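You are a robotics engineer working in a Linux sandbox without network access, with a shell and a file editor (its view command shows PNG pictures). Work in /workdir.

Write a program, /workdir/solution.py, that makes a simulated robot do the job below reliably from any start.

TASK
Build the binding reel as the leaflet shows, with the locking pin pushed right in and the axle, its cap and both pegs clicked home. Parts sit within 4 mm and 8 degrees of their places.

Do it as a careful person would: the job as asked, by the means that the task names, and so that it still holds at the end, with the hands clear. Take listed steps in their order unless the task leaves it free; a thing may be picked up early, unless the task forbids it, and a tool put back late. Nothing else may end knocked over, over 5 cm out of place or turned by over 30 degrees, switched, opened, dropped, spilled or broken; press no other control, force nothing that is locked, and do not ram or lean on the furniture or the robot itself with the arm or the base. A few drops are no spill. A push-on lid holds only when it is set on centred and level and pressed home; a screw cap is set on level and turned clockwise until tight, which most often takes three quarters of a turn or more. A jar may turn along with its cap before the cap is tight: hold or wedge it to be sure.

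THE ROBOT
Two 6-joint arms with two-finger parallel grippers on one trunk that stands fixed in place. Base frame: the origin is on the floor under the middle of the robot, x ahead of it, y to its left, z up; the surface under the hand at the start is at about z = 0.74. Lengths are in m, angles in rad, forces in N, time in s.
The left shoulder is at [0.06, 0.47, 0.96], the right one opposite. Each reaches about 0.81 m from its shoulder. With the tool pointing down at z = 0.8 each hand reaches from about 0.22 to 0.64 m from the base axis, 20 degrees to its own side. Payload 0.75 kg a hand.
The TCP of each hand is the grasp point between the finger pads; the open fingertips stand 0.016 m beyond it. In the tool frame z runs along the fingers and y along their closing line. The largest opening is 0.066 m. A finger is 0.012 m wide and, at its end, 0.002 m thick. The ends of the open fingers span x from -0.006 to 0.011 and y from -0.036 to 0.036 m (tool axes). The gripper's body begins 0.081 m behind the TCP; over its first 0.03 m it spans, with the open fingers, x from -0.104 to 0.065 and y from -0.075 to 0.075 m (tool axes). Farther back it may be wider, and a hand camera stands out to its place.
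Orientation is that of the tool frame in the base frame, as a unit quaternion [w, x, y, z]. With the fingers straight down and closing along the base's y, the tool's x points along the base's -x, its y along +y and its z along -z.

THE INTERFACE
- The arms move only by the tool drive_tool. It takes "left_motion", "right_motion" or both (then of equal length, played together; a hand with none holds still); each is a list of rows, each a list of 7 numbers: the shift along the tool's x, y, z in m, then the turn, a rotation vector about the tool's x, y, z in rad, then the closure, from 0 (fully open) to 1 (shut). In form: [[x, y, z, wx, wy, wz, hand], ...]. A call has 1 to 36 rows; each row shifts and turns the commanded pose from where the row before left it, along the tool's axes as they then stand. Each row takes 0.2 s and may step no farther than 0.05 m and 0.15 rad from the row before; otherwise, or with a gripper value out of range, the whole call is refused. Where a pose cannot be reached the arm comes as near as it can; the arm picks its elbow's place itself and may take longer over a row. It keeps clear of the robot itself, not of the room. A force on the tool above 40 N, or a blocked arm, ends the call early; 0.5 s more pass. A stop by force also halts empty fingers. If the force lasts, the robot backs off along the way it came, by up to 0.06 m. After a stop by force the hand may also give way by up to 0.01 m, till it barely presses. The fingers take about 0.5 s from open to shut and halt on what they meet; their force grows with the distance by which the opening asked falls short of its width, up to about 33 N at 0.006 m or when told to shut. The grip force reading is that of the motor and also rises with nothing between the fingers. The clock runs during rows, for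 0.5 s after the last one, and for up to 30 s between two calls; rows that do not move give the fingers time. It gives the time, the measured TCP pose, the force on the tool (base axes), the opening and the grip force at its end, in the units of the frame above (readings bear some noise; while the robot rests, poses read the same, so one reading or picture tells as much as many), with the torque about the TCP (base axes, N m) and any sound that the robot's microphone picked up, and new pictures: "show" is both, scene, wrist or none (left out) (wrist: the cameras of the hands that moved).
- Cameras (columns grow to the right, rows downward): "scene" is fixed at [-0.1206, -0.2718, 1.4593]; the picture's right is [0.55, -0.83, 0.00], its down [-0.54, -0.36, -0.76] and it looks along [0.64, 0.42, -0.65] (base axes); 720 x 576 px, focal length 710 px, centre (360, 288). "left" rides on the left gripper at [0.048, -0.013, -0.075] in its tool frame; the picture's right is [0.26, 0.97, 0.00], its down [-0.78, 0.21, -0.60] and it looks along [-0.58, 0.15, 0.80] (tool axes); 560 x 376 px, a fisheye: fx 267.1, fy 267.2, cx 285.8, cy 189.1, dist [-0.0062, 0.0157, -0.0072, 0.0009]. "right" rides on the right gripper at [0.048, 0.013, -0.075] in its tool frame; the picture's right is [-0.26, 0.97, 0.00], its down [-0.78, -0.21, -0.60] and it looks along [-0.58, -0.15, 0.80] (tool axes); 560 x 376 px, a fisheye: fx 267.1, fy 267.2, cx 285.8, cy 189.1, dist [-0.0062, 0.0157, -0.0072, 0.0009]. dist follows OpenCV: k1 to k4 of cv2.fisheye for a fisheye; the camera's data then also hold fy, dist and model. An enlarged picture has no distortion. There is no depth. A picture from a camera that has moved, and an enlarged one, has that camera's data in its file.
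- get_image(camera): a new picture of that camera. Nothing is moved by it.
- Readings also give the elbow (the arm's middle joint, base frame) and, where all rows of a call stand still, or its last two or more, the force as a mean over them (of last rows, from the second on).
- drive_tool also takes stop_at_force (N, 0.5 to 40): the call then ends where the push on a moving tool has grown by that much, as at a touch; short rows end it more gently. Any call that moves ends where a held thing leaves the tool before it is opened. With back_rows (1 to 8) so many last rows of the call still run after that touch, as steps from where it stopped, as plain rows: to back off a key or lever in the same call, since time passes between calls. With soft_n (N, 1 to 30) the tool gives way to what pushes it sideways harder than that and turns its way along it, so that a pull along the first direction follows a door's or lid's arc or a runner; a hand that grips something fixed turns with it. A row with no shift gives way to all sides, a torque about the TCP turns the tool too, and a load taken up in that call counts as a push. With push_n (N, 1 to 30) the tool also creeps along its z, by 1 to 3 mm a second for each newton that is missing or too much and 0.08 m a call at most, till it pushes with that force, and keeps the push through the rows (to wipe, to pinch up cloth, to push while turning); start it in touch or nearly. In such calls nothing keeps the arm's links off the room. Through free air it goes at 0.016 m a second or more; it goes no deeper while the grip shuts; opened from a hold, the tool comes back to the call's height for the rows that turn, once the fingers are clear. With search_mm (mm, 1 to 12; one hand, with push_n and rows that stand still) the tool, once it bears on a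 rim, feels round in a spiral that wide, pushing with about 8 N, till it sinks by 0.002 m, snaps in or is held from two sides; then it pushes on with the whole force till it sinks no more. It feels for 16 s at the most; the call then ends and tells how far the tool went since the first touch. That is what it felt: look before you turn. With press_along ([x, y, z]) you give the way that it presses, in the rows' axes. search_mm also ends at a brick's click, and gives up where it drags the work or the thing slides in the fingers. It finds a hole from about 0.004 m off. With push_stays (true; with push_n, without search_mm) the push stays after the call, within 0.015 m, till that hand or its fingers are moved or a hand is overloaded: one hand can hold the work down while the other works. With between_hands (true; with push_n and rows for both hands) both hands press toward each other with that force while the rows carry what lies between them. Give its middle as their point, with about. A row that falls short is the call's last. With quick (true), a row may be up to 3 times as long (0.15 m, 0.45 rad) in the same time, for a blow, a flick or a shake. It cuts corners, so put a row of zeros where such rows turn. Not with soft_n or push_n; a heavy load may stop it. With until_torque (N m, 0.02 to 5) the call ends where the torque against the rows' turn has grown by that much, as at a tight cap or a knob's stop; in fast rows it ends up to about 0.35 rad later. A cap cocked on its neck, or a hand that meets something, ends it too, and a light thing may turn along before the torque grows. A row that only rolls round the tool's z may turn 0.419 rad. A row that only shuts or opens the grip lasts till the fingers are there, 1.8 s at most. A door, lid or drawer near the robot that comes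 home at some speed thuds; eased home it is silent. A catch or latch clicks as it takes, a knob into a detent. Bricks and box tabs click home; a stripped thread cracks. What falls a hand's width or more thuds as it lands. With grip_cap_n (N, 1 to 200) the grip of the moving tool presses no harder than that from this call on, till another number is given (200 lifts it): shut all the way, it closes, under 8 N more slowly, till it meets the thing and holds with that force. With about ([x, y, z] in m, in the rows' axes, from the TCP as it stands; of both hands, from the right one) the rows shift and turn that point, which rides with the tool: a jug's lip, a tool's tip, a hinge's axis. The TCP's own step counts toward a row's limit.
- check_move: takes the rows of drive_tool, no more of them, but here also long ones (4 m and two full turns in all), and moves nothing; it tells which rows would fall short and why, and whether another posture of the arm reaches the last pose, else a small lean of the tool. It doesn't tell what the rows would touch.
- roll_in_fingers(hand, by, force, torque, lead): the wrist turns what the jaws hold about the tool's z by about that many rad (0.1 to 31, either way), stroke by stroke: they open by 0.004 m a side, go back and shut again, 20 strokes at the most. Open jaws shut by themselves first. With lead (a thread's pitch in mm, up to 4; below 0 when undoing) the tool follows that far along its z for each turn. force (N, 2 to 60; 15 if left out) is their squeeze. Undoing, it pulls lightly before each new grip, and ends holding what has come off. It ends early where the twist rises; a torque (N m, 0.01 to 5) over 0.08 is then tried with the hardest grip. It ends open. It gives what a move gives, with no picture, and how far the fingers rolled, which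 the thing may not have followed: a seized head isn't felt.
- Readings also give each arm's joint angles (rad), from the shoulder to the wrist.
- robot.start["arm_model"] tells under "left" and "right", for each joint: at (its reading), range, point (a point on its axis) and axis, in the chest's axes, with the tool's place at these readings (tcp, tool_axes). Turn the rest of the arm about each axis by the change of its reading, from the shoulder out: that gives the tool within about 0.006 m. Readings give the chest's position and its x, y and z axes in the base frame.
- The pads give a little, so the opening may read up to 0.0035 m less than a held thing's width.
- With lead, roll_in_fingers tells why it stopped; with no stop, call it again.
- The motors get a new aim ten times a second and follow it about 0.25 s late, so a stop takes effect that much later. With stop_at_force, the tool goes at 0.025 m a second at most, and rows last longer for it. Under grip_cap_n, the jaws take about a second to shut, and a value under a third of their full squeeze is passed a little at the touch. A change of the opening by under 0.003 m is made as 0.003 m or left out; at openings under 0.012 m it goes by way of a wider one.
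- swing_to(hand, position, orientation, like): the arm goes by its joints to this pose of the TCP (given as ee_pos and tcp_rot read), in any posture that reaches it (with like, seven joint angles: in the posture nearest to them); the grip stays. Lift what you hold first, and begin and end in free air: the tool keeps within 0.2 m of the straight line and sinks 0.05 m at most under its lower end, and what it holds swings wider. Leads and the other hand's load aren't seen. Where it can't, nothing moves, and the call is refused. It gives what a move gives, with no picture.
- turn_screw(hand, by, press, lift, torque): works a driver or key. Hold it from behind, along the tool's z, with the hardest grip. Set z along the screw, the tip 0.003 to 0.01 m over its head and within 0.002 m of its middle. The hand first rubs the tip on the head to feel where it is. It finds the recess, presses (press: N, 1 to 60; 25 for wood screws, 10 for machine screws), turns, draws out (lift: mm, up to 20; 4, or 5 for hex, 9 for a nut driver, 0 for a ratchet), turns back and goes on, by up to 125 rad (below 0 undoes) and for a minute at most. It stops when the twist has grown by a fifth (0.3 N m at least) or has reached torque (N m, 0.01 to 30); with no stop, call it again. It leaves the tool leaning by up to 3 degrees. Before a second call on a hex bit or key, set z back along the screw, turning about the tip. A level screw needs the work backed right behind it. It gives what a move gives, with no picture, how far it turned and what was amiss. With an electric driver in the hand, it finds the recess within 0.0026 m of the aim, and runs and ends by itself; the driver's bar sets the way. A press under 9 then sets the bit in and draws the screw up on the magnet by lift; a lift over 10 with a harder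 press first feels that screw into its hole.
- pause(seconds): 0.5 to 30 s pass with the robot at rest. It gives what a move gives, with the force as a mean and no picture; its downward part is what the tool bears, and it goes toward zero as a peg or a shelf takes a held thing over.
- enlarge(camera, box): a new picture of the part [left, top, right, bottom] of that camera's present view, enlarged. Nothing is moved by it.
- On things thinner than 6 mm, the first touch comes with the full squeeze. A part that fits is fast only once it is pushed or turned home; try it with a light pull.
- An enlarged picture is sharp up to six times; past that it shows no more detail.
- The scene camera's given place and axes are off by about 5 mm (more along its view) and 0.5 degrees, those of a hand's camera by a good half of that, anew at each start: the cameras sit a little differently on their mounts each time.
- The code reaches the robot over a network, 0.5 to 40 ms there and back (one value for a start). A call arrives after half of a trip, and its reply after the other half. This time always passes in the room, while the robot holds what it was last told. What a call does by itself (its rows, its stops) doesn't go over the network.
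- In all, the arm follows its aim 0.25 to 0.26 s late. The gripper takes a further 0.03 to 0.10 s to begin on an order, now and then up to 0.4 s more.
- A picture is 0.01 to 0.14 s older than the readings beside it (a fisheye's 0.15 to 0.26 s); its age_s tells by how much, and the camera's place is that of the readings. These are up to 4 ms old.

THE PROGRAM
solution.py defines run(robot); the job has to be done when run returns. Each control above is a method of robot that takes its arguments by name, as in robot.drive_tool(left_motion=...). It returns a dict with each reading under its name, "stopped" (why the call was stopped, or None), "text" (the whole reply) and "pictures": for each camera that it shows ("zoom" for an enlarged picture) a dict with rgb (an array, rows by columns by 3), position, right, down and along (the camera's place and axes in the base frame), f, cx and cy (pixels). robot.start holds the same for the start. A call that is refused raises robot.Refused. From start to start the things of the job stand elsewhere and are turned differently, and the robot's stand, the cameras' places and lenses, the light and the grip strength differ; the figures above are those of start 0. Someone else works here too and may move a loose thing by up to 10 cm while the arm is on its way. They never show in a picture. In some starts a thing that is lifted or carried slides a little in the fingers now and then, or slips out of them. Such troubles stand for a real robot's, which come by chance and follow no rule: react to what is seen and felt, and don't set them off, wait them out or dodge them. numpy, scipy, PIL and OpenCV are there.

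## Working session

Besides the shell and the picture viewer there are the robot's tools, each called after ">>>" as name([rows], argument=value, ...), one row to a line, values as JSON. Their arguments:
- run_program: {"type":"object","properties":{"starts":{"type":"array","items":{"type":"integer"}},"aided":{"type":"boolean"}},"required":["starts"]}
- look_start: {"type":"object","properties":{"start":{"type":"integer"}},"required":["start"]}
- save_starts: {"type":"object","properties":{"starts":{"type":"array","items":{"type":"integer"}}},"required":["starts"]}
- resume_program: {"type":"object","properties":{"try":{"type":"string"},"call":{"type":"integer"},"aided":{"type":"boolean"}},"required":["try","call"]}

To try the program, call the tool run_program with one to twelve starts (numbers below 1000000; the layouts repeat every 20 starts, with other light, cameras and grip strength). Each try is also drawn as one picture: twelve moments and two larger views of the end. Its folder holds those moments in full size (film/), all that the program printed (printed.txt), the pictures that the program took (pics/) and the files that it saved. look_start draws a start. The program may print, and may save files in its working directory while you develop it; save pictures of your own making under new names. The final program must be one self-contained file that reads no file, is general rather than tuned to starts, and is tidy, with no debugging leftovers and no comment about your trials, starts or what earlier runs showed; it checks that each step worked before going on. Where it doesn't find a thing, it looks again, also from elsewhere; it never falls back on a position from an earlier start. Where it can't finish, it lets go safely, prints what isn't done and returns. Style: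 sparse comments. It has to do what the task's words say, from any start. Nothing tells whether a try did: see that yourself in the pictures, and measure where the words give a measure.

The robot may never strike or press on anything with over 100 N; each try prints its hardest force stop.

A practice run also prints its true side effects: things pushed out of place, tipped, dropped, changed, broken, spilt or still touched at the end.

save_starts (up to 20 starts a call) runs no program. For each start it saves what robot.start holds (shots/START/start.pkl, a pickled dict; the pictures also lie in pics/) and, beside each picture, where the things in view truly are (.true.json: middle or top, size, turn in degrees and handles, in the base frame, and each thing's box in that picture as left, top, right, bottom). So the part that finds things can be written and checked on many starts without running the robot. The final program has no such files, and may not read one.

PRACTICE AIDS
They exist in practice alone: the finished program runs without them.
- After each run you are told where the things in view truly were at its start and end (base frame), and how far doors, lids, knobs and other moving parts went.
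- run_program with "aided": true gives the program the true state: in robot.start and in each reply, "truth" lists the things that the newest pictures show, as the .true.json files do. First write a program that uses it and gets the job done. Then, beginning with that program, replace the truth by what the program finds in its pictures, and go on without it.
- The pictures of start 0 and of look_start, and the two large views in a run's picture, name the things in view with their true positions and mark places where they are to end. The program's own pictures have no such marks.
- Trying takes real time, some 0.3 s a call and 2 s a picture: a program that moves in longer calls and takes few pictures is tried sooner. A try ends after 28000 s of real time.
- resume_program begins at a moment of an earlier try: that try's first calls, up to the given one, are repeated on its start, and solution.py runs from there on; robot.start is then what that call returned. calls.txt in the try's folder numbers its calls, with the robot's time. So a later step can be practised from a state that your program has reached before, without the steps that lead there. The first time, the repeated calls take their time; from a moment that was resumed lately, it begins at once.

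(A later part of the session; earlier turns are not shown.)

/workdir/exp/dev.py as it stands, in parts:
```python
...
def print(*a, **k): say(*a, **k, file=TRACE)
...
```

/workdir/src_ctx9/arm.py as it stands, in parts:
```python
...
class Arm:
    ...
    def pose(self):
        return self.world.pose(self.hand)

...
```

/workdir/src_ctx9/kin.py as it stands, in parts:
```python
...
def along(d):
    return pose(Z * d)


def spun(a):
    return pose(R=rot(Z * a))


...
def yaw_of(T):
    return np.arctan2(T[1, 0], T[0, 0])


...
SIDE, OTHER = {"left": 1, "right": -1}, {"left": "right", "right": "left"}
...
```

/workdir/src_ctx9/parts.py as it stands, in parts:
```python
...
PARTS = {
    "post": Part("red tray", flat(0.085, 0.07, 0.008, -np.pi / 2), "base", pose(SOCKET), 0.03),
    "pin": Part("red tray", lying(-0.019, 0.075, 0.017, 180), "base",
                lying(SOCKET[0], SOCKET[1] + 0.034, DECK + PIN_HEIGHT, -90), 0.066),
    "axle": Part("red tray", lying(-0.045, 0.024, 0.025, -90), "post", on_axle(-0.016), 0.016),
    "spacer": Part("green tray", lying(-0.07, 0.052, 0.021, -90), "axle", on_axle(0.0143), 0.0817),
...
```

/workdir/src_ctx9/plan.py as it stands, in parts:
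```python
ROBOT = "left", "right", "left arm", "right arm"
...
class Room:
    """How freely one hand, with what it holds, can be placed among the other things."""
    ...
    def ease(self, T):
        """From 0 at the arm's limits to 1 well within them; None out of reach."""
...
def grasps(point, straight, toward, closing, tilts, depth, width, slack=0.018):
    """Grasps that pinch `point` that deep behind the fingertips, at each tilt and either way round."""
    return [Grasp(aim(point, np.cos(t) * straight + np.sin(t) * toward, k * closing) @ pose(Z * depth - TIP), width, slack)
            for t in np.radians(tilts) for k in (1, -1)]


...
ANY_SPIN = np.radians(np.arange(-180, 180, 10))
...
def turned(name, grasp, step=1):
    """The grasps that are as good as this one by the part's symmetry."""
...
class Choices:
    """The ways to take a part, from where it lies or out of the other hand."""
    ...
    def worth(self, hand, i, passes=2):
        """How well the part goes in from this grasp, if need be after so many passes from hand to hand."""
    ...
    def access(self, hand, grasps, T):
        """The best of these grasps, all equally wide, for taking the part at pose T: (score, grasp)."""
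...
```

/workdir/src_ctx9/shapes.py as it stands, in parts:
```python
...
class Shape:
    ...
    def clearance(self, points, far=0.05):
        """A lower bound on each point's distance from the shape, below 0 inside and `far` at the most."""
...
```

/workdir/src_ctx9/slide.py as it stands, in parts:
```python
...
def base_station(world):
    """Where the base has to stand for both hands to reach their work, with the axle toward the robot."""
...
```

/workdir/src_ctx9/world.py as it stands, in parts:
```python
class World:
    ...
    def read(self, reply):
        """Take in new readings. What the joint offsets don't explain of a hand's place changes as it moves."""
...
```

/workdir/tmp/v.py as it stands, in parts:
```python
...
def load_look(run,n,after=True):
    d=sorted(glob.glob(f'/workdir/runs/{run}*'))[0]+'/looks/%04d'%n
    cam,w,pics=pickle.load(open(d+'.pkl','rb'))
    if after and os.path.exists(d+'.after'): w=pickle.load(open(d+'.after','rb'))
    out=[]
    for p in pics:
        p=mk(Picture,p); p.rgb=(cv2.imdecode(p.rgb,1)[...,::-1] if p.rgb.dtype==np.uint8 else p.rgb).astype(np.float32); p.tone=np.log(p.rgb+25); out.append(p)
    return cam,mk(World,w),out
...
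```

View /workdir/runs/044_start111/film/05_634s.png

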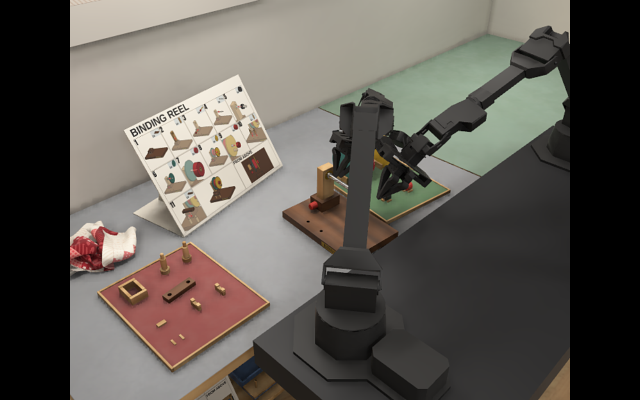

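```bash
cd /workdir; cat src/slide.py; cat > tmp/c4.py <<'EOF'
exec(open('/workdir/tmp/v.py').read().split("if __na"+"me__")[0])
cam,W,pics=load_look('044_start110',488,True); name='roll'
print(W.pose('base')[:3,3],np.degrees(yaw_of(W.pose('base'))),base_station(W)[:3,3],np.degrees(yaw_of(base_station(W))),W.offsets)
C=Choices(W,name)
for h in SIDE:
    for i,g in enumerate(C.grasps[:2]):
        print(h,i,'access',C.access(h,turned(name,g),W.pose(name))[0],'worth',C.worth(h,i,0),C.worth(h,i))
        room=Room(W,h,g.width+.008,skip=(name,*ROBOT)); part=PARTS[name]
        for spin in ANY_SPIN:
            Ts=[W.pose('base')@part.place@spun(spin)@along(d)@g.pose for d in (.02,part.stroke+.02)]; e=[room.ease(T) for T in Ts]
            if min(x[1] for x in e)>-1: print('   ',round(np.degrees(spin)),[round(float(x[1]),2) for x in e],[round(float(room.clearance(x[0],.02))*1000) for x in e],e[0][0])
EOF
python3 tmp/c4.py; grep "base off" runs/044_start110/trace.txt
```

```text
# On the table's plane, points and directions are complex numbers.
BASE_HALF, TRAY_HALF = 0.13 + 0.085j, 0.15 + 0.125j
BASE_DRAG, BASE_RADIUS = 9.0, 0.125
Shove = namedtuple("Shove", "point force length")
SHOVES = Shove(*map(np.array, zip(*[
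    (k * point, k * inward * np.exp(1j * skew), length)
    for point, inward in [(x + 0.085j, -1j) for x in (-0.108, -0.055, 0, 0.055, 0.108)]
    + [(0.13 + y * 1j, -1) for y in (-0.062, 0, 0.062)]
    for k in (1, -1) for skew in (-0.4, -0.2, 0, 0.2, 0.4) for length in (0.014, 0.026, 0.042, 0.06)])))


def planar(T):
    return T[0, 3] + 1j * T[1, 3], yaw_of(T)


def spatial(c, z=0.0):
    return np.stack(np.broadcast_arrays(np.real(c), np.imag(c), z), -1)


def shoved(place, yaw, shove, part=1.0):
    """Where the base gets to when it is pushed at a point of its edge."""
    turn = (np.conj(shove.point) * shove.force).imag / BASE_RADIUS ** 2 * shove.length * part
    return place + shove.force * shove.length * part * np.exp(1j * (yaw + turn / 2)), yaw + turn


def base_clearance(world, place, yaw):
    """How far the base there keeps from the trays, the leaflet and the table's front edge."""
    def corners(c, a, half):
        return [c + k * np.exp(1j * a) * h for k in (1, -1) for h in (half, np.conj(half))]

    def outside(points, c, a, half):
        local = [(p - c) * np.exp(-1j * a) for p in points]
        return [np.maximum(abs(p.real) - half.real, abs(p.imag) - half.imag) for p in local]

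    trays, own = [planar(world.pose(name)) for name in OWNER], corners(place, yaw, BASE_HALF)
    gaps = [0.21 - abs((p - (trays[0][0] + trays[1][0]) / 2).real + 0.005) for p in own]
    for tray in trays:
        gaps += outside(own, *tray, TRAY_HALF) + outside(corners(*tray, TRAY_HALF), place, yaw, BASE_HALF)
    return np.min(gaps, 0)


def station_rating(rooms, B):
    """How easily the hands reach their work with the base at pose B."""
    return min(max(rooms[OWNER[PARTS[name].tray]].ease(B @ PARTS[name].place @ spun(spin) @ grasp.pose)[1]
                   for spin in spins for grasp in HOLDS[name].grasps[-2:])
               for name, spins in (("post", [0]), ("roll", [-1.2, 1.2]), ("cap", [-1.2, -0.9, 0.9, 1.2])))


def base_station(world):
    """Where the base has to stand for both hands to reach their work, with the axle toward the robot."""
    rooms, options = {hand: Room(world, hand) for hand in SIDE}, []
    middle = np.mean([world.pose(name)[0, 3] for name in OWNER])
    for x in middle + np.arange(-0.06, 0.001, 0.015):
        for yaw in np.radians([160, 167, 174, 181]):
            for y in np.arange(0.07, 0.28, 0.01):
                free, B = base_clearance(world, x + 1j * y, yaw), flat(x, y, TABLE, yaw)
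                if free > 0.02:
                    options.append((min(station_rating(rooms, B), 0.9) + min(free, 0.035) * 5 + 0.2 * yaw - 0.3 * (x + y), B))
    return best(options)[1]


def within_reach(world, point, force):
    """Roughly, whether either hand can push there in that direction without its shoulder giving way too far."""
    fine = False
    for hand in SIDE:
        arm = point - complex(*shoulder(hand)[:2])
        near = np.min([abs(arm - 0.216 * force * lean) for lean in (0.3, 0.3 + 0.5j, 0.3 - 0.5j, 0.5j, -0.5j)], 0)
        fine |= (near < 0.57) & (abs(arm * (np.conj(arm) * force).imag) < 0.42)
    return fine & ((point - 0.03 * force).real < leaflet_foot(world) - 0.01)


def first_shove(world, goal, allowed, depth=14, beam=300):
    """The number of the shove that begins the best way toward the goal, by a beam search; None if none is worth it."""
    def left(place, yaw):
        turn = np.maximum(abs(yaw - heading) - 0.07, 0)
        return np.maximum(abs(place - target) - 0.012, 0) / (0.012 + 0.06 * np.minimum(turn, 0.3)) + turn / 0.05

    place, yaw = map(np.atleast_1d, planar(world.pose("base")))
    target, heading = planar(goal)
    heading, first, visited = yaw[0] + wrap(heading - yaw[0]), None, []
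    least, chosen = min(0.014, base_clearance(world, place, yaw)[0] - 0.002), (left(place, yaw)[0], None)
    for step in range(1, depth):
        if chosen[0] <= 0.4 * step:
            break
        ends = [shoved(place[:, None], yaw[:, None], SHOVES, part) for part in (0, 0.5, 1)]
        fine = np.all([within_reach(world, p + SHOVES.point * np.exp(1j * a), SHOVES.force * np.exp(1j * a))
                       for p, a in ends[::2]] + [base_clearance(world, *end) > least for end in ends[1:]], 0)
        row, column = np.nonzero(fine & (allowed | (step > 1)))
        place, yaw, first = ends[2][0][row, column], ends[2][1][row, column], column if step == 1 else first[row]
        cells = np.round([place.real / 0.01, place.imag / 0.01, yaw / 0.05]).T @ (1, 1e3, 1e6)
        order = np.argsort(left(place, yaw))
        order = order[np.sort(np.unique(cells[order], return_index=True)[1])]
        order = order[~np.isin(cells[order], visited)][:beam]
        if not len(order):
            break
        place, yaw, first, visited = place[order], yaw[order], first[order], np.r_[visited, cells[order]]
        chosen = min(chosen, (left(place, yaw)[0] + 0.4 * step, first[0]), key=lambda pair: pair[0])
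    return chosen[1]


def shove_poses(world, shove, hands):
    """The hand and its poses for a shove, from beside the base's edge to the end: (score, (hand, poses))."""
    place, yaw = planar(world.pose("base"))
    track = [p + np.exp(1j * a) * shove.point for p, a in (shoved(place, yaw, shove, t) for t in np.linspace(0, 1, 5))]
    ahead = spatial(shove.force * np.exp(1j * shoved(place, yaw, shove, 0.5)[1]))
    side, options = np.cross(Z, ahead), []
    for hand in hands:
        room = Room(world, hand, 0, skip=("base", *ROBOT))
        for lean in (0.4, 0.2, 0.0):
            for sway in (-0.7, -0.35, 0, 0.35, 0.7):
                for k in (1, -1):
                    back = ahead * (0.005 + 0.004 * (0.4 - lean) / 0.4)
                    poses = [aim(spatial(p, TABLE + 0.011) - back, lean * ahead + sway * side - Z, k * side) @ pose(-TIP)
                             for p in track]
                    begin = pose(-0.012 * spatial(shove.force * np.exp(1j * yaw))) @ poses[0]
                    score = room.rate([begin, raised(begin, 0.05), poses[2], poses[4]], 0.005)
                    options.append((score * (1 + lean - 0.3 * abs(sway)), (hand, [begin, *poses])))
    return best(options)


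def plan_shove(world, goal, hands):
    """The next shove, its hand and its poses; None if the base can't be brought nearer to the goal."""
    allowed = np.ones(len(SHOVES.point), bool)
    while (i := first_shove(world, goal, allowed)) is not None:
        shove = Shove(*(column[i] for column in SHOVES))
        score, (hand, poses) = shove_poses(world, shove, hands)
        if score > 0.2:
            return shove, hand, poses
        allowed &= (SHOVES.point != shove.point) | (SHOVES.length < shove.length)
[0.34 0.21 0.74] -176.29867362041097 [0.32 0.2  0.74] -179.0 {'left': array([ 0.01,  0.  , -0.  , -0.06,  0.05, -0.  ]), 'right': array([-0.03, -0.01,  0.01,  0.09,  0.02, -0.01])}
left 0 access 0.6743626732871344 worth -0.011512521524090526 0
    -50 [0.15, 0.23] [-3, 20] [ 1.    0.85  1.04 -0.35  1.98  2.61]
    -40 [0.45, 0.22] [-3, 20] [ 0.97  0.71  1.2  -0.28  1.8   2.63]
    -30 [0.47, 0.24] [-3, 20] [ 0.93  0.57  1.36 -0.21  1.61  2.62]
    -20 [0.53, 0.31] [-3, 20] [ 0.89  0.45  1.52 -0.13  1.42  2.59]
    -10 [0.66, 0.43] [-3, 20] [ 0.84  0.33  1.66 -0.05  1.24  2.52]
    0 [0.87, 0.62] [-3, 20] [0.77 0.23 1.81 0.06 1.05 2.42]
    10 [1.0, 0.93] [-3, 20] [0.7  0.15 1.94 0.22 0.88 2.26]
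    20 [1.0, 1.0] [-3, 20] [0.61 0.09 2.06 0.44 0.74 2.02]
    30 [1.0, 0.94] [-3, 20] [0.52 0.07 2.17 0.76 0.66 1.67]
    40 [1.0, 0.92] [-3, 20] [0.42 0.08 2.27 1.11 0.66 1.27]
    50 [1.0, 0.75] [-3, 20] [0.33 0.13 2.34 1.42 0.75 0.9 ]
    60 [1.0, 0.64] [-3, 20] [0.26 0.23 2.39 1.64 0.91 0.61]
    70 [0.99, 0.59] [-2, 20] [0.2  0.36 2.41 1.77 1.1  0.39]
    80 [1.0, 0.62] [-2, 20] [0.16 0.51 2.4  1.83 1.3  0.23]
    90 [1.0, 0.72] [-3, -3] [0.15 0.68 2.36 1.87 1.5  0.1 ]
    100 [0.71, 0.6] [-35, -35] [0.17 0.84 2.29 1.89 1.7  0.02]
    110 [0.33, 0.21] [-61, -61] [ 0.21  0.99  2.19  1.91  1.89 -0.04]
left 1 access 0.6776547769146907 worth -0.012972428929344509 0
    -50 [0.12, 0.23] [-3, 20] [ 1.    0.88  1.   -0.35  1.99 -0.53]
    -40 [0.49, 0.58] [-3, 20] [ 0.97  0.74  1.17 -0.27  1.81 -0.51]
    -30 [0.86, 0.94] [-3, 20] [ 0.94  0.6   1.33 -0.2   1.63 -0.52]
    -20 [1.0, 1.0] [-3, 20] [ 0.9   0.47  1.48 -0.13  1.44 -0.55]
    -10 [1.0, 1.0] [-3, 20] [ 0.85  0.36  1.63 -0.04  1.25 -0.61]
    0 [1.0, 1.0] [-3, 20] [ 0.78  0.25  1.77  0.06  1.07 -0.71]
    10 [1.0, 1.0] [-3, 20] [ 0.71  0.17  1.91  0.21  0.9  -0.87]
    20 [1.0, 1.0] [-3, 20] [ 0.63  0.11  2.03  0.43  0.76 -1.1 ]
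    30 [1.0, 0.97] [-3, 20] [ 0.54  0.07  2.15  0.73  0.67 -1.43]
    40 [1.0, 0.95] [-3, 20] [ 0.44  0.08  2.25  1.08  0.67 -1.82]
    50 [1.0, 0.79] [-3, 20] [ 0.35  0.12  2.33  1.39  0.75 -2.19]
    60 [0.72, 0.51] [-3, 20] [ 0.27  0.21  2.38  1.62  0.9  -2.49]
right 0 access 0.8722338015136671 worth -0.012908351989044092 0
    -100 [0.13, 0.18] [-3, 4] [ 0.98  1.14  1.2   2.3   1.11 -2.61]
    -90 [0.36, 0.33] [-3, 19] [ 0.98  1.03  1.27  2.17  0.93 -2.52]
    -80 [0.54, 0.62] [-3, 19] [ 0.98  0.94  1.29  1.97  0.75 -2.35]
    -70 [0.66, 0.85] [-3, 20] [ 1.    0.88  1.25  1.66  0.61 -2.04]
    -60 [0.7, 0.65] [-3, 20] [ 1.02  0.86  1.15  1.18  0.55 -1.57]
    -50 [0.64, 0.77] [-3, 20] [ 1.05  0.89  0.97  0.7   0.65 -1.09]
    -40 [0.3, 0.76] [-3, 20] [ 1.08  0.99  0.67  0.37  0.9  -0.75]
right 1 access 0.8672892761440463 worth -0.013947565704462983 0
    -100 [0.09, 0.25] [-34, -34] [0.98 1.17 1.18 2.3  1.11 0.53]
    -90 [0.32, 0.49] [-3, -3] [0.98 1.05 1.26 2.17 0.94 0.61]
    -80 [0.51, 0.69] [-3, 8] [0.98 0.95 1.29 1.98 0.76 0.78]
    -70 [0.64, 0.83] [-3, 20] [1.   0.89 1.26 1.68 0.61 1.07]
    -60 [0.7, 0.65] [-3, 20] [1.02 0.86 1.17 1.22 0.55 1.53]
    -50 [0.66, 0.74] [-3, 20] [1.04 0.88 1.01 0.73 0.63 2.02]
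    -40 [0.38, 0.79] [-3, 20] [1.07 0.97 0.74 0.39 0.86 2.36]
base off [ 96.56  76.48 120.3 ] -1.0 0.65
base off [ 67.93 106.4  104.97] -1.0 0.65
base off [13.83 78.98 79.12] -1.0 0.65
base off [72.61 72.78 52.69] -1.0 0.65
base off [39.73 99.2  34.23] -1.0 0.65
base off [60.73 47.91 11.97] -1.0 0.65
base off [13.1  29.51 -5.62] 0.34 0.65
base off [9.54 4.24 2.13] 0.63 0.65
```

```bash
cd /workdir; ls; wc -l src/*.py; cat build.sh; diff -r src src_ctx9
```

```text
__pycache__
build.sh
exp
pics
runs
shots
solution.py
src
src_ctx4
src_ctx6
src_ctx7
src_ctx8
src_ctx9
start0
tmp
   149 src/arm.py
    22 src/colours.py
   105 src/eyes.py
   134 src/find.py
   209 src/fitting.py
   390 src/job.py
   146 src/kin.py
   136 src/parts.py
   349 src/plan.py
   133 src/shapes.py
   131 src/slide.py
   208 src/vision.py
   122 src/world.py
  2234 total
#!/bin/bash
# usage: build.sh [extra dev files...]
cd /workdir
f=""; for m in kin shapes colours vision parts world arm eyes find plan slide fitting job; do [ -f src/$m.py ] && f="$f src/$m.py"; done
cat $f "$@" > solution.py && python3 -m py_compile solution.py
diff -r src/colours.py src_ctx9/colours.py
18,21d17
<     if high < 70:
<         # Where red is overexposed, warm colours turn paler and yellower.
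<         glare = np.clip((value - 0.86) / 0.08, 0, 1)
<         high, least = high * (1 + 0.45 * glare), least * (1 - 0.5 * glare)
diff -r src/eyes.py src_ctx9/eyes.py
4c4
<     """The camera's colour cast, from the pixels that are nearly grey and not greenish."""
---
>     """The camera's colour cast, from the pixels that are nearly grey."""
6,7c6,7
<     value, green = rgb.max(1), 2 * rgb[:, 1] > 1.04 * (rgb[:, 0] + rgb[:, 2])
<     white = np.median(rgb[(value - rgb.min(1) < 0.2 * value) & (value > 90) & (value < 245) & ~green], 0)
---
>     value = rgb.max(1)
>     white = np.median(rgb[(value - rgb.min(1) < 0.2 * value) & (value > 90) & (value < 245)], 0)
```

```bash
cd /workdir; cat src/job.py
```

```text
NOWHERE = pose((0.39, 0.2, -1))
LOOKOUTS = [np.array([x, y, TABLE]) for x in (0.36, 0.54) for y in np.arange(-0.25, 0.7, 0.22)]


def distance(A, B):
    return np.linalg.norm(apart(A, B) * (1, 1, 1, 0.12, 0.12, 0.12))


class Job:
    def __init__(self, robot):
        self.robot, self.world = robot, World(robot.start)
        self.eyes = Eyes(robot, self.world)
        self.arms = {hand: Arm(robot, self.world, hand) for hand in SIDE}
        self.width, self.worker, self.found, self.passes, self.tried = {}, "left", None, 0, []
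        for name in (*SUPPORTS, *PARTS):
            self.world.put(name, None, NOWHERE, doubt(1, 1))
        for name, part in PARTS.items():
            if part.cradle is not None:
                self.world.put(name, part.tray, part.cradle,
                               carried(doubt((1.5, 1.5, 0.5), (1, 1, 4)), pose(R=part.cradle[:3, :3].T)))

    def holds(self, hand):
        return any(self.world.parent[name] == hand for name in PARTS)

    def rest_joints(self, hand):
        return self.world.joints_for(hand, aim((0.3, 0.47 * SIDE[hand] - 0.05, 1.04), -Z, Y))

    def route(self, hand, path):
        arm = self.arms[hand]
        arm.haven = None
        arm.follow(path, 0.6 if self.holds(hand) else 1)
        arm.haven = arm.pose

    def travel(self, hand, q, alone=False):
        """Move through free air; if there is no direct way, the other arm makes room and this one goes by its rest."""
        for mover in (None, hand) if alone else (None, OTHER[hand], hand):
            path = mover and Room(self.world, mover).route(self.rest_joints(mover))
            if path:
                self.route(mover, path)
            free = Room(self.world, hand, skip=SHAPES).clearance(q, 0.04, -0.02) > 0.02 or mover or alone
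            path = free and Room(self.world, hand).route(q)
            if path:
                return self.route(hand, path)
        raise Trouble(f"no free way for the {hand} arm")

    def go(self, hand, T):
        self.travel(hand, self.arms[hand].joints(T))

    def park(self, hand):
        if np.abs(self.arms[hand].q - self.rest_joints(hand)).max() > 0.1:
            self.travel(hand, self.rest_joints(hand))

    def spot(self, name):
        return at(self.world.pose(name), SHAPES[name].middle), SHAPES[name].radius * 1.1 + 0.008

    def vantage(self, target, distance, shapes=(), way=-Z, hands=SIDE):
        """Bring a camera, if it can be that of a free hand, to look at a point about that way; gives the hand."""
        for hand in sorted(hands, key=lambda hand: (self.holds(hand), SIDE[hand] * (0.06 - target[1]))):
            if np.linalg.norm(self.arms[OTHER[hand]].pose[:2, 3] - target[:2]) < 0.3:
                self.park(OTHER[hand])
            if not self.holds(hand) and self.arms[hand].gap < 0.05:
                self.arms[hand].grip(OPENING)
            path = plan_view(self.world, hand, target, distance, shapes, lambda sight: max(sight @ way, 0.05) ** 2)
            if path:
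                self.route(hand, path)
                return hand

    def make_sure(self, name):
        """Find a thing once more from close by."""
        for way in (-Z, unit(X - Z)):
            middle, radius = self.spot(name)
            hand = self.vantage(middle, 0.32 if name in SUPPORTS else 0.17, [name], way)
            if hand:
                self.eyes.look(hand, [other for other in SUPPORTS if other != name and self.world.pose(other)[2, 3] > 0])
                if self.eyes.confirm(hand, name, middle, radius):
                    return True
        return False

    def search(self, name, near):
        """Look for a thing with the scene camera, then with the hands' cameras, first near a point and then all over."""
        print("SEARCH", name, near)
        for hand in SIDE:
            self.park(hand)
        world, near, old, tried = self.world, np.r_[near[:2], TABLE], self.world.pose(name), []
        targets = [near] + sorted(LOOKOUTS, key=lambda target: np.linalg.norm(target - near))
        views = [(near, unit(way)) for way in (Y - Z, -Y - Z, X - Z)]
        for view in [None, (near, -Z), *[(target, -Z) for target in targets[1:3]], *views, *[(t, -Z) for t in targets[3:]]]:
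            camera = self.vantage(view[0], 0.3, way=view[1]) if view else "scene"
            sightings = self.eyes.sightings(camera, name, *field_for(world, name)) if camera else []
            for T in [world.pose(camera + " camera") @ seen.pose for seen in sightings[:1 if view is None else 2]]:
                if all(np.linalg.norm(at(T, SHAPES[name].middle) - other) > 0.02 for other in tried):
                    tried.append(at(T, SHAPES[name].middle))
                    self.eyes.suppose(name, T)
                    if self.make_sure(name):
                        self.found = name
                        return
                    world.put(name, None, old, doubt(1, 1))
        raise Trouble(f"the {name} is nowhere to be seen")

    def survey(self):
        """Find the trays, the base and the bar. Seeing them from several sides also measures the arms' errors."""
        for hand in SIDE:
            self.arms[hand].grip(OPENING)
            self.eyes.calibrate(hand)
        for name, y in (("green tray", -0.1), ("red tray", 0.5), ("base", 0.2)):
            self.search(name, (0.45, y))
        self.eyes.look("scene", SUPPORTS)
        for hand in ("right", "left"):
            if self.vantage(self.spot("base")[0], 0.32, ["base"], unit(-SIDE[hand] * Y - 0.7 * Z), [hand]):
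                self.eyes.look(hand, SUPPORTS)
        self.search("bar", self.spot("red tray")[0])
        self.park("left")
        self.eyes.look("scene", SUPPORTS)

    def slide_base(self):
        """Push the base round with the fingertips, to where both hands can work on it."""
        world = self.world
        for _ in range(30):
            goal, B = base_station(world), world.pose("base")
            rooms = {hand: Room(world, hand) for hand in SIDE}
            print("base off", apart(B, goal)[[0, 1, 5]] * MM[[0, 1, 5]], round(station_rating(rooms, B), 2), round(station_rating(rooms, goal), 2))
            if (distance(B, goal) < 0.035 and self.askew() < 0.25
                    and station_rating(rooms, B) > min(station_rating(rooms, goal) - 0.12, 0.7)):
                return
            plan = plan_shove(world, goal, [hand for hand in SIDE if not self.holds(hand)])
            if not plan:
                break
            try:
                self.shove(*plan)
            except Trouble as trouble:
                self.recover(trouble)
                self.search("base", self.spot("base")[0])
        if self.askew() > 0.45:
            raise Trouble("the base won't go where both hands reach it")

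    def askew(self):
        return abs(wrap(yaw_of(self.world.pose("base")) - 3.02))

    def shove(self, shove, hand, poses):
        world, arm, B = self.world, self.arms[hand], self.world.pose("base")
        self.park(OTHER[hand])
        arm.grip(0)
        self.go(hand, raised(poses[0], 0.05))
        world.loosen("base", doubt((1, 1, 0), (0, 0, 0.5)))
        if not self.eyes.look(arm.hand, ["base"]) and not self.eyes.look("scene", ["base"]):
            raise Trouble("the base isn't where it was")
        poses = [level(world.pose("base")) @ inv(level(B)) @ T for T in poses]
        place, yaw = planar(world.pose("base"))
        arm.line(poses[0])
        arm.line(poses[1], 0.3)
        drag = BASE_DRAG / np.hypot(1, (np.conj(shove.point) * shove.force).imag / BASE_RADIUS)
        aims = []
        for T, t in zip(poses[1:], np.linspace(0, 1, 5)):
            force = spatial(drag * shove.force * np.exp(1j * shoved(place, yaw, shove, t)[1]), -1.5)
            q = arm.joints(T)
            aims.append(q + SAG + SLACK * np.clip((arm.joints(poses[-1]) - arm.q) / 0.01, -1, 1) + arm.give(force, TIP))
        arm.drive(aims, pace=0.3)
        print("  shove", arm.hand, np.round(shove, 3), poses[0][:3, 2], "end", apart(arm.pose @ pose(TIP), poses[-1] @ pose(TIP))[:3] * 1000, self.robot.last[arm.hand + "_contact_force"])
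        place, yaw = shoved(place, yaw, shove)
        world.put("base", None, flat(place.real, place.imag, TABLE, yaw), doubt((7, 7, 0.3), (0.1, 0.1, 4)))
        arm.line(pose(-0.01 * unit(force)) @ arm.pose)
        arm.leave(raised(arm.pose, 0.06))
        if "base" not in self.eyes.look(arm.hand, ["base", *OWNER]) and not self.eyes.look("scene", ["base"]):
            raise Trouble("the base didn't slide as expected")
        print("  miss", step_of(flat(place.real, place.imag, TABLE, yaw), world.pose("base"))[[0, 1, 5]] * MM[[0, 1, 5]], "of", np.degrees(wrap(yaw - yaw_of(B))).round())

    def look_at(self, camera, name, spot=None):
        """Look at a part together with what carries or takes it; gives the names of those that were seen."""
        host = PARTS[name].host
        names = ([PARTS[host].host] if host != "base" else []) + [host, name]
        return self.eyes.look(camera, names, [spot or self.spot(name)])

    def gripping(self, hand):
        return abs(self.world.gap[hand] - self.width[hand]) < 0.0035

    def check_grip(self, hand, name):
        if not self.gripping(hand):
            raise Slip(f"the {name} isn't in the fingers")

    def fetch(self, name):
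        """Take a part from where it lies, or out of the other hand."""
        world, giver = self.world, self.world.parent[name]
        if giver in SIDE:
            score, choice = Choices(world, name).hand_over()
            if not choice:
                raise Trouble(f"the {name} can't be passed from hand to hand")
            self.go(giver, choice[0])
            hand, (grasp, width, slack, _) = OTHER[giver], choice[1]
        else:
            score, choice = Choices(world, name, self.tried).pick(world.pose(name))
            if not choice:
                raise Trouble(f"the {name} lies where the fingers can't take it")
            hand, (grasp, width, slack, _) = choice
            self.park(OTHER[hand])
        print("fetch", name, "from", giver, hand, round(score, 2), (world.pose(name) @ grasp)[:3, 2])
        arm, self.width[hand] = self.arms[hand], width - 0.001
        arm.grip(width + (min(slack, 0.014) if giver in SIDE else slack))
        self.go(hand, world.pose(name) @ grasp @ along(-standoff(name, grasp)))
        if giver in SIDE:
            world.shake(name)
            self.eyes.look(giver, [name], [self.spot(name)])
        seen = self.eyes.look(hand, [giver] * (giver in SUPPORTS) + [name], [self.spot(name)])
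        if name not in seen and self.found != name and giver not in SIDE:
            return self.search(name, self.spot(name)[0])
        if giver not in SIDE and Choices(world, name).access(hand, [choice[1]], world.pose(name))[0] < -0.02:
            print("  replan")
            return
        self.found, T = None, world.pose(name) @ grasp
        if slack == SNUG:
            up = world.pose(name)[:3, 2] * np.sign(world.pose(name)[2, 2])
            self.tried.append(T)
            arm.line(pose(0.009 * up) @ T, 0.3)
            print("  trim", arm.trim(pose(0.0055 * up) @ T, TIP, 0.0007) * 1000)
            arm.press([(pose(0.002 * up) @ T, 0 * Z), (T, -4 * up)], TIP)
        else:
            arm.line(T @ along(-0.004), 0.3)
            print("  trim", arm.trim(T, TIP, 0.001, tries=6) * 1000)
        arm.grip(0)
        print("  gap", arm.gap, "off", step_of(T, arm.pose) * MM)
        if not self.gripping(hand):
            arm.grip(max(arm.gap, width) + min(slack, 0.014))
            world.loosen(name, 9 * world.play(name))
            raise Slip(f"the fingers missed the {name}")
        world.attach(name, hand)
        tips = grasp @ pose(TIP)
        world.loosen(name, carried(doubt((1.5, 3, 1.5), (4, 3, 4)), tips))
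        centred = np.linalg.inv(carried(doubt((50, 0.4, 50), (1.5, 50, 1.5)), tips))
        world.observe(hand, name, Fit(inv(grasp), centred, np.zeros(6), 1, 1, 0))
        if giver in SIDE:
            arm.haven = None
            self.arms[giver].grip(self.width[giver] + 0.008)
            self.arms[giver].leave(self.arms[giver].pose @ along(-0.06))
        else:
            arm.leave(raised(arm.pose, 0.05))
        self.check_grip(hand, name)
        self.eyes.look(hand, [name], [self.spot(name)])
        print("  in hand", step_of(inv(grasp), world.local[name]) * MM)

    def hold_down(self, hand, target):
        """Press the base on the table with shut fingertips, so that it stands a push from the side."""
        arm = self.arms[hand]
        score, T = plan_hold_down(self.world, hand, target)
        if T is not None: print("hold down", score, at(inv(self.world.pose("base")) @ T, TIP), T[:3, 2])
        if score <= 0:
            raise Trouble("no room to hold the base down")
        arm.grip(0)
        self.travel(hand, arm.joints(raised(T, 0.03)), alone=True)
        arm.line(raised(T, 0.003), 0.3)
        for force in (4, 9, 13, 17, 21):
            r = arm.press([(raised(T, -0.002), -Z * force)], TIP)
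            if r[hand + "_contact_force"][2] > 19:
                break
        print("  holding", r[hand + "_contact_force"], apart(arm.pose, T) * MM)
        return arm

    def spin(self, name):
        """How a part is turned about its line, where that matters."""
        seat = self.world.pose(PARTS[name].host) @ place_on_host(name, PARTS[name].place)
        return spun((name == "crank disc") * yaw_of(inv(seat) @ self.world.pose(name)))

    def assume(self, name, proud):
        """Take it that a part is on the line to its seat, that far out."""
        part = PARTS[name]
        seat = place_on_host(name, part.place) @ self.spin(name)
        self.world.put(name, part.host, seat @ along(proud), doubt((0.4, 0.4, 2), (1, 1, 8 if name in WHEELS else 0.5)))
        self.world.shake("base", part.host, *["post"] * (part.host == "axle"))
        for other in WHEELS:
            if self.world.parent[other] == part.host and other != name and self.proud(other) > proud + 0.001:
                self.world.local[other] = self.world.local[other] @ along(proud - self.proud(other))

    def proud(self, name):
        """How far a part stands out from its seat."""
        return (inv(place_on_host(name, PARTS[name].place)) @ self.world.local[name])[2, 3]

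    def review(self, name):
        """See where on its line a part is that has been let go of; tells whether it is there at all."""
        if [camera for camera in (self.worker, "scene") if name in self.look_at(camera, name)]:
            return True
        believed, (middle, radius) = self.proud(name), self.spot(name)
        for way in (-Y - Z, X - Z, Y - Z):
            hand = self.vantage(middle, 0.17, [name], unit(way))
            if hand and name in self.look_at(hand, name):
                return True
            pics = hand and self.eyes.shoot(hand, [(middle, radius + PARTS[name].stroke / 2)])
            for proud in np.arange(0, PARTS[name].stroke, 0.008) if hand else ():
                self.assume(name, proud)
                if self.eyes.measure(hand, pics, name):
                    return True
            self.assume(name, believed)
        return False

    def lose(self, name):
        near = self.spot(name)[0]
        self.world.put(name, None, NOWHERE, doubt(1, 1))
        self.search(name, near)

    def recover(self, trouble=None):
        """Take both hands back to free air."""
        if trouble:
            print(f"Trying again: {trouble}.")
        for arm in self.arms.values():
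            try:
                arm.relax()
                if arm.haven is not None:
                    arm.leave(arm.haven)
            except Trouble:
                arm.haven = None

    def next_step(self, name, count, pushes):
        """Do what a part needs next; tells whether it is home."""
        world, part, parent = self.world, PARTS[name], self.world.parent[name]
        if parent in SIDE and not self.gripping(parent):
            self.lose(name)
        elif parent in SIDE:
            score, place = plan_place(world, parent, name, Grasp(inv(world.local[name]), world.gap[parent]))
            print("place", name, round(score, 2), score > 0 and (world.pose("base") @ place @ inv(world.local[name]))[:3, 2])
            if score > 0:
                Fitting(self, parent, name, place).run(count)
            else:
                self.passes += 1
                if self.passes > 4:
                    raise Trouble(f"neither hand can bring the {name} to its place")
                self.fetch(name)
        elif world.pose(name)[2, 3] < 0:
            self.lose(name)
        elif parent != part.host:
            self.fetch(name)
        elif not self.review(name):
            self.lose(name)
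        else:
            proud = self.proud(name)
            print("  proud", proud * 1000, step_of(place_on_host(name, part.place), world.local[name]) * MM, world.clicks > count)
            if name in CLICKS:
                home = world.clicks > count or (len(pushes) > 2 and proud < 0.001)
            else:
                home = proud < (0.03 if name == "roll" else 0.0015 + 0.0005 * len(pushes))
            if home:
                return True
            pushes.append(proud)
            Push(self, name).run(count)

    def mount(self, name):
        count, pushes, troubles, self.passes, self.tried = self.world.clicks, [], [], 0, []
        for _ in range(50):
            try:
                if self.next_step(name, count, pushes):
                    return
            except Trouble as trouble:
                troubles.append(str(trouble))
                if troubles.count(str(trouble)) > (10 if isinstance(trouble, Slip) else 2):
                    raise
                self.recover(trouble)
        raise Trouble(f"the {name} won't go home")

    def put_down(self, hand, name):
        arm = self.arms[hand]
        score, T = plan_put_down(self.world, hand, name)
        if score > 0:
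            self.go(hand, raised(T, 0.05))
            arm.line(T, 0.2)
            arm.grip(arm.gap + 0.012)
            self.world.attach(name, None)
            arm.leave(raised(arm.pose, 0.06))

    def finish(self):
        """Lay down what is still held and take the hands out of the way."""
        for hand in SIDE:
            try:
                for name in PARTS:
                    if self.world.parent[name] == hand:
                        self.put_down(hand, name)
                self.park(hand)
            except Trouble as trouble:
                print(f"The {hand} hand stays where it is: {trouble}.")


def run(robot):
    job, undone = Job(robot), list(PARTS)
    try:
        job.survey()
        job.slide_base()
        while undone:
            job.mount(undone[0])
            undone.pop(0)
    except (Trouble, robot.Refused) as trouble:
        print(f"Giving up: {trouble}. Not in place: {', '.join(undone)}.")
        job.recover()
    job.finish()
```

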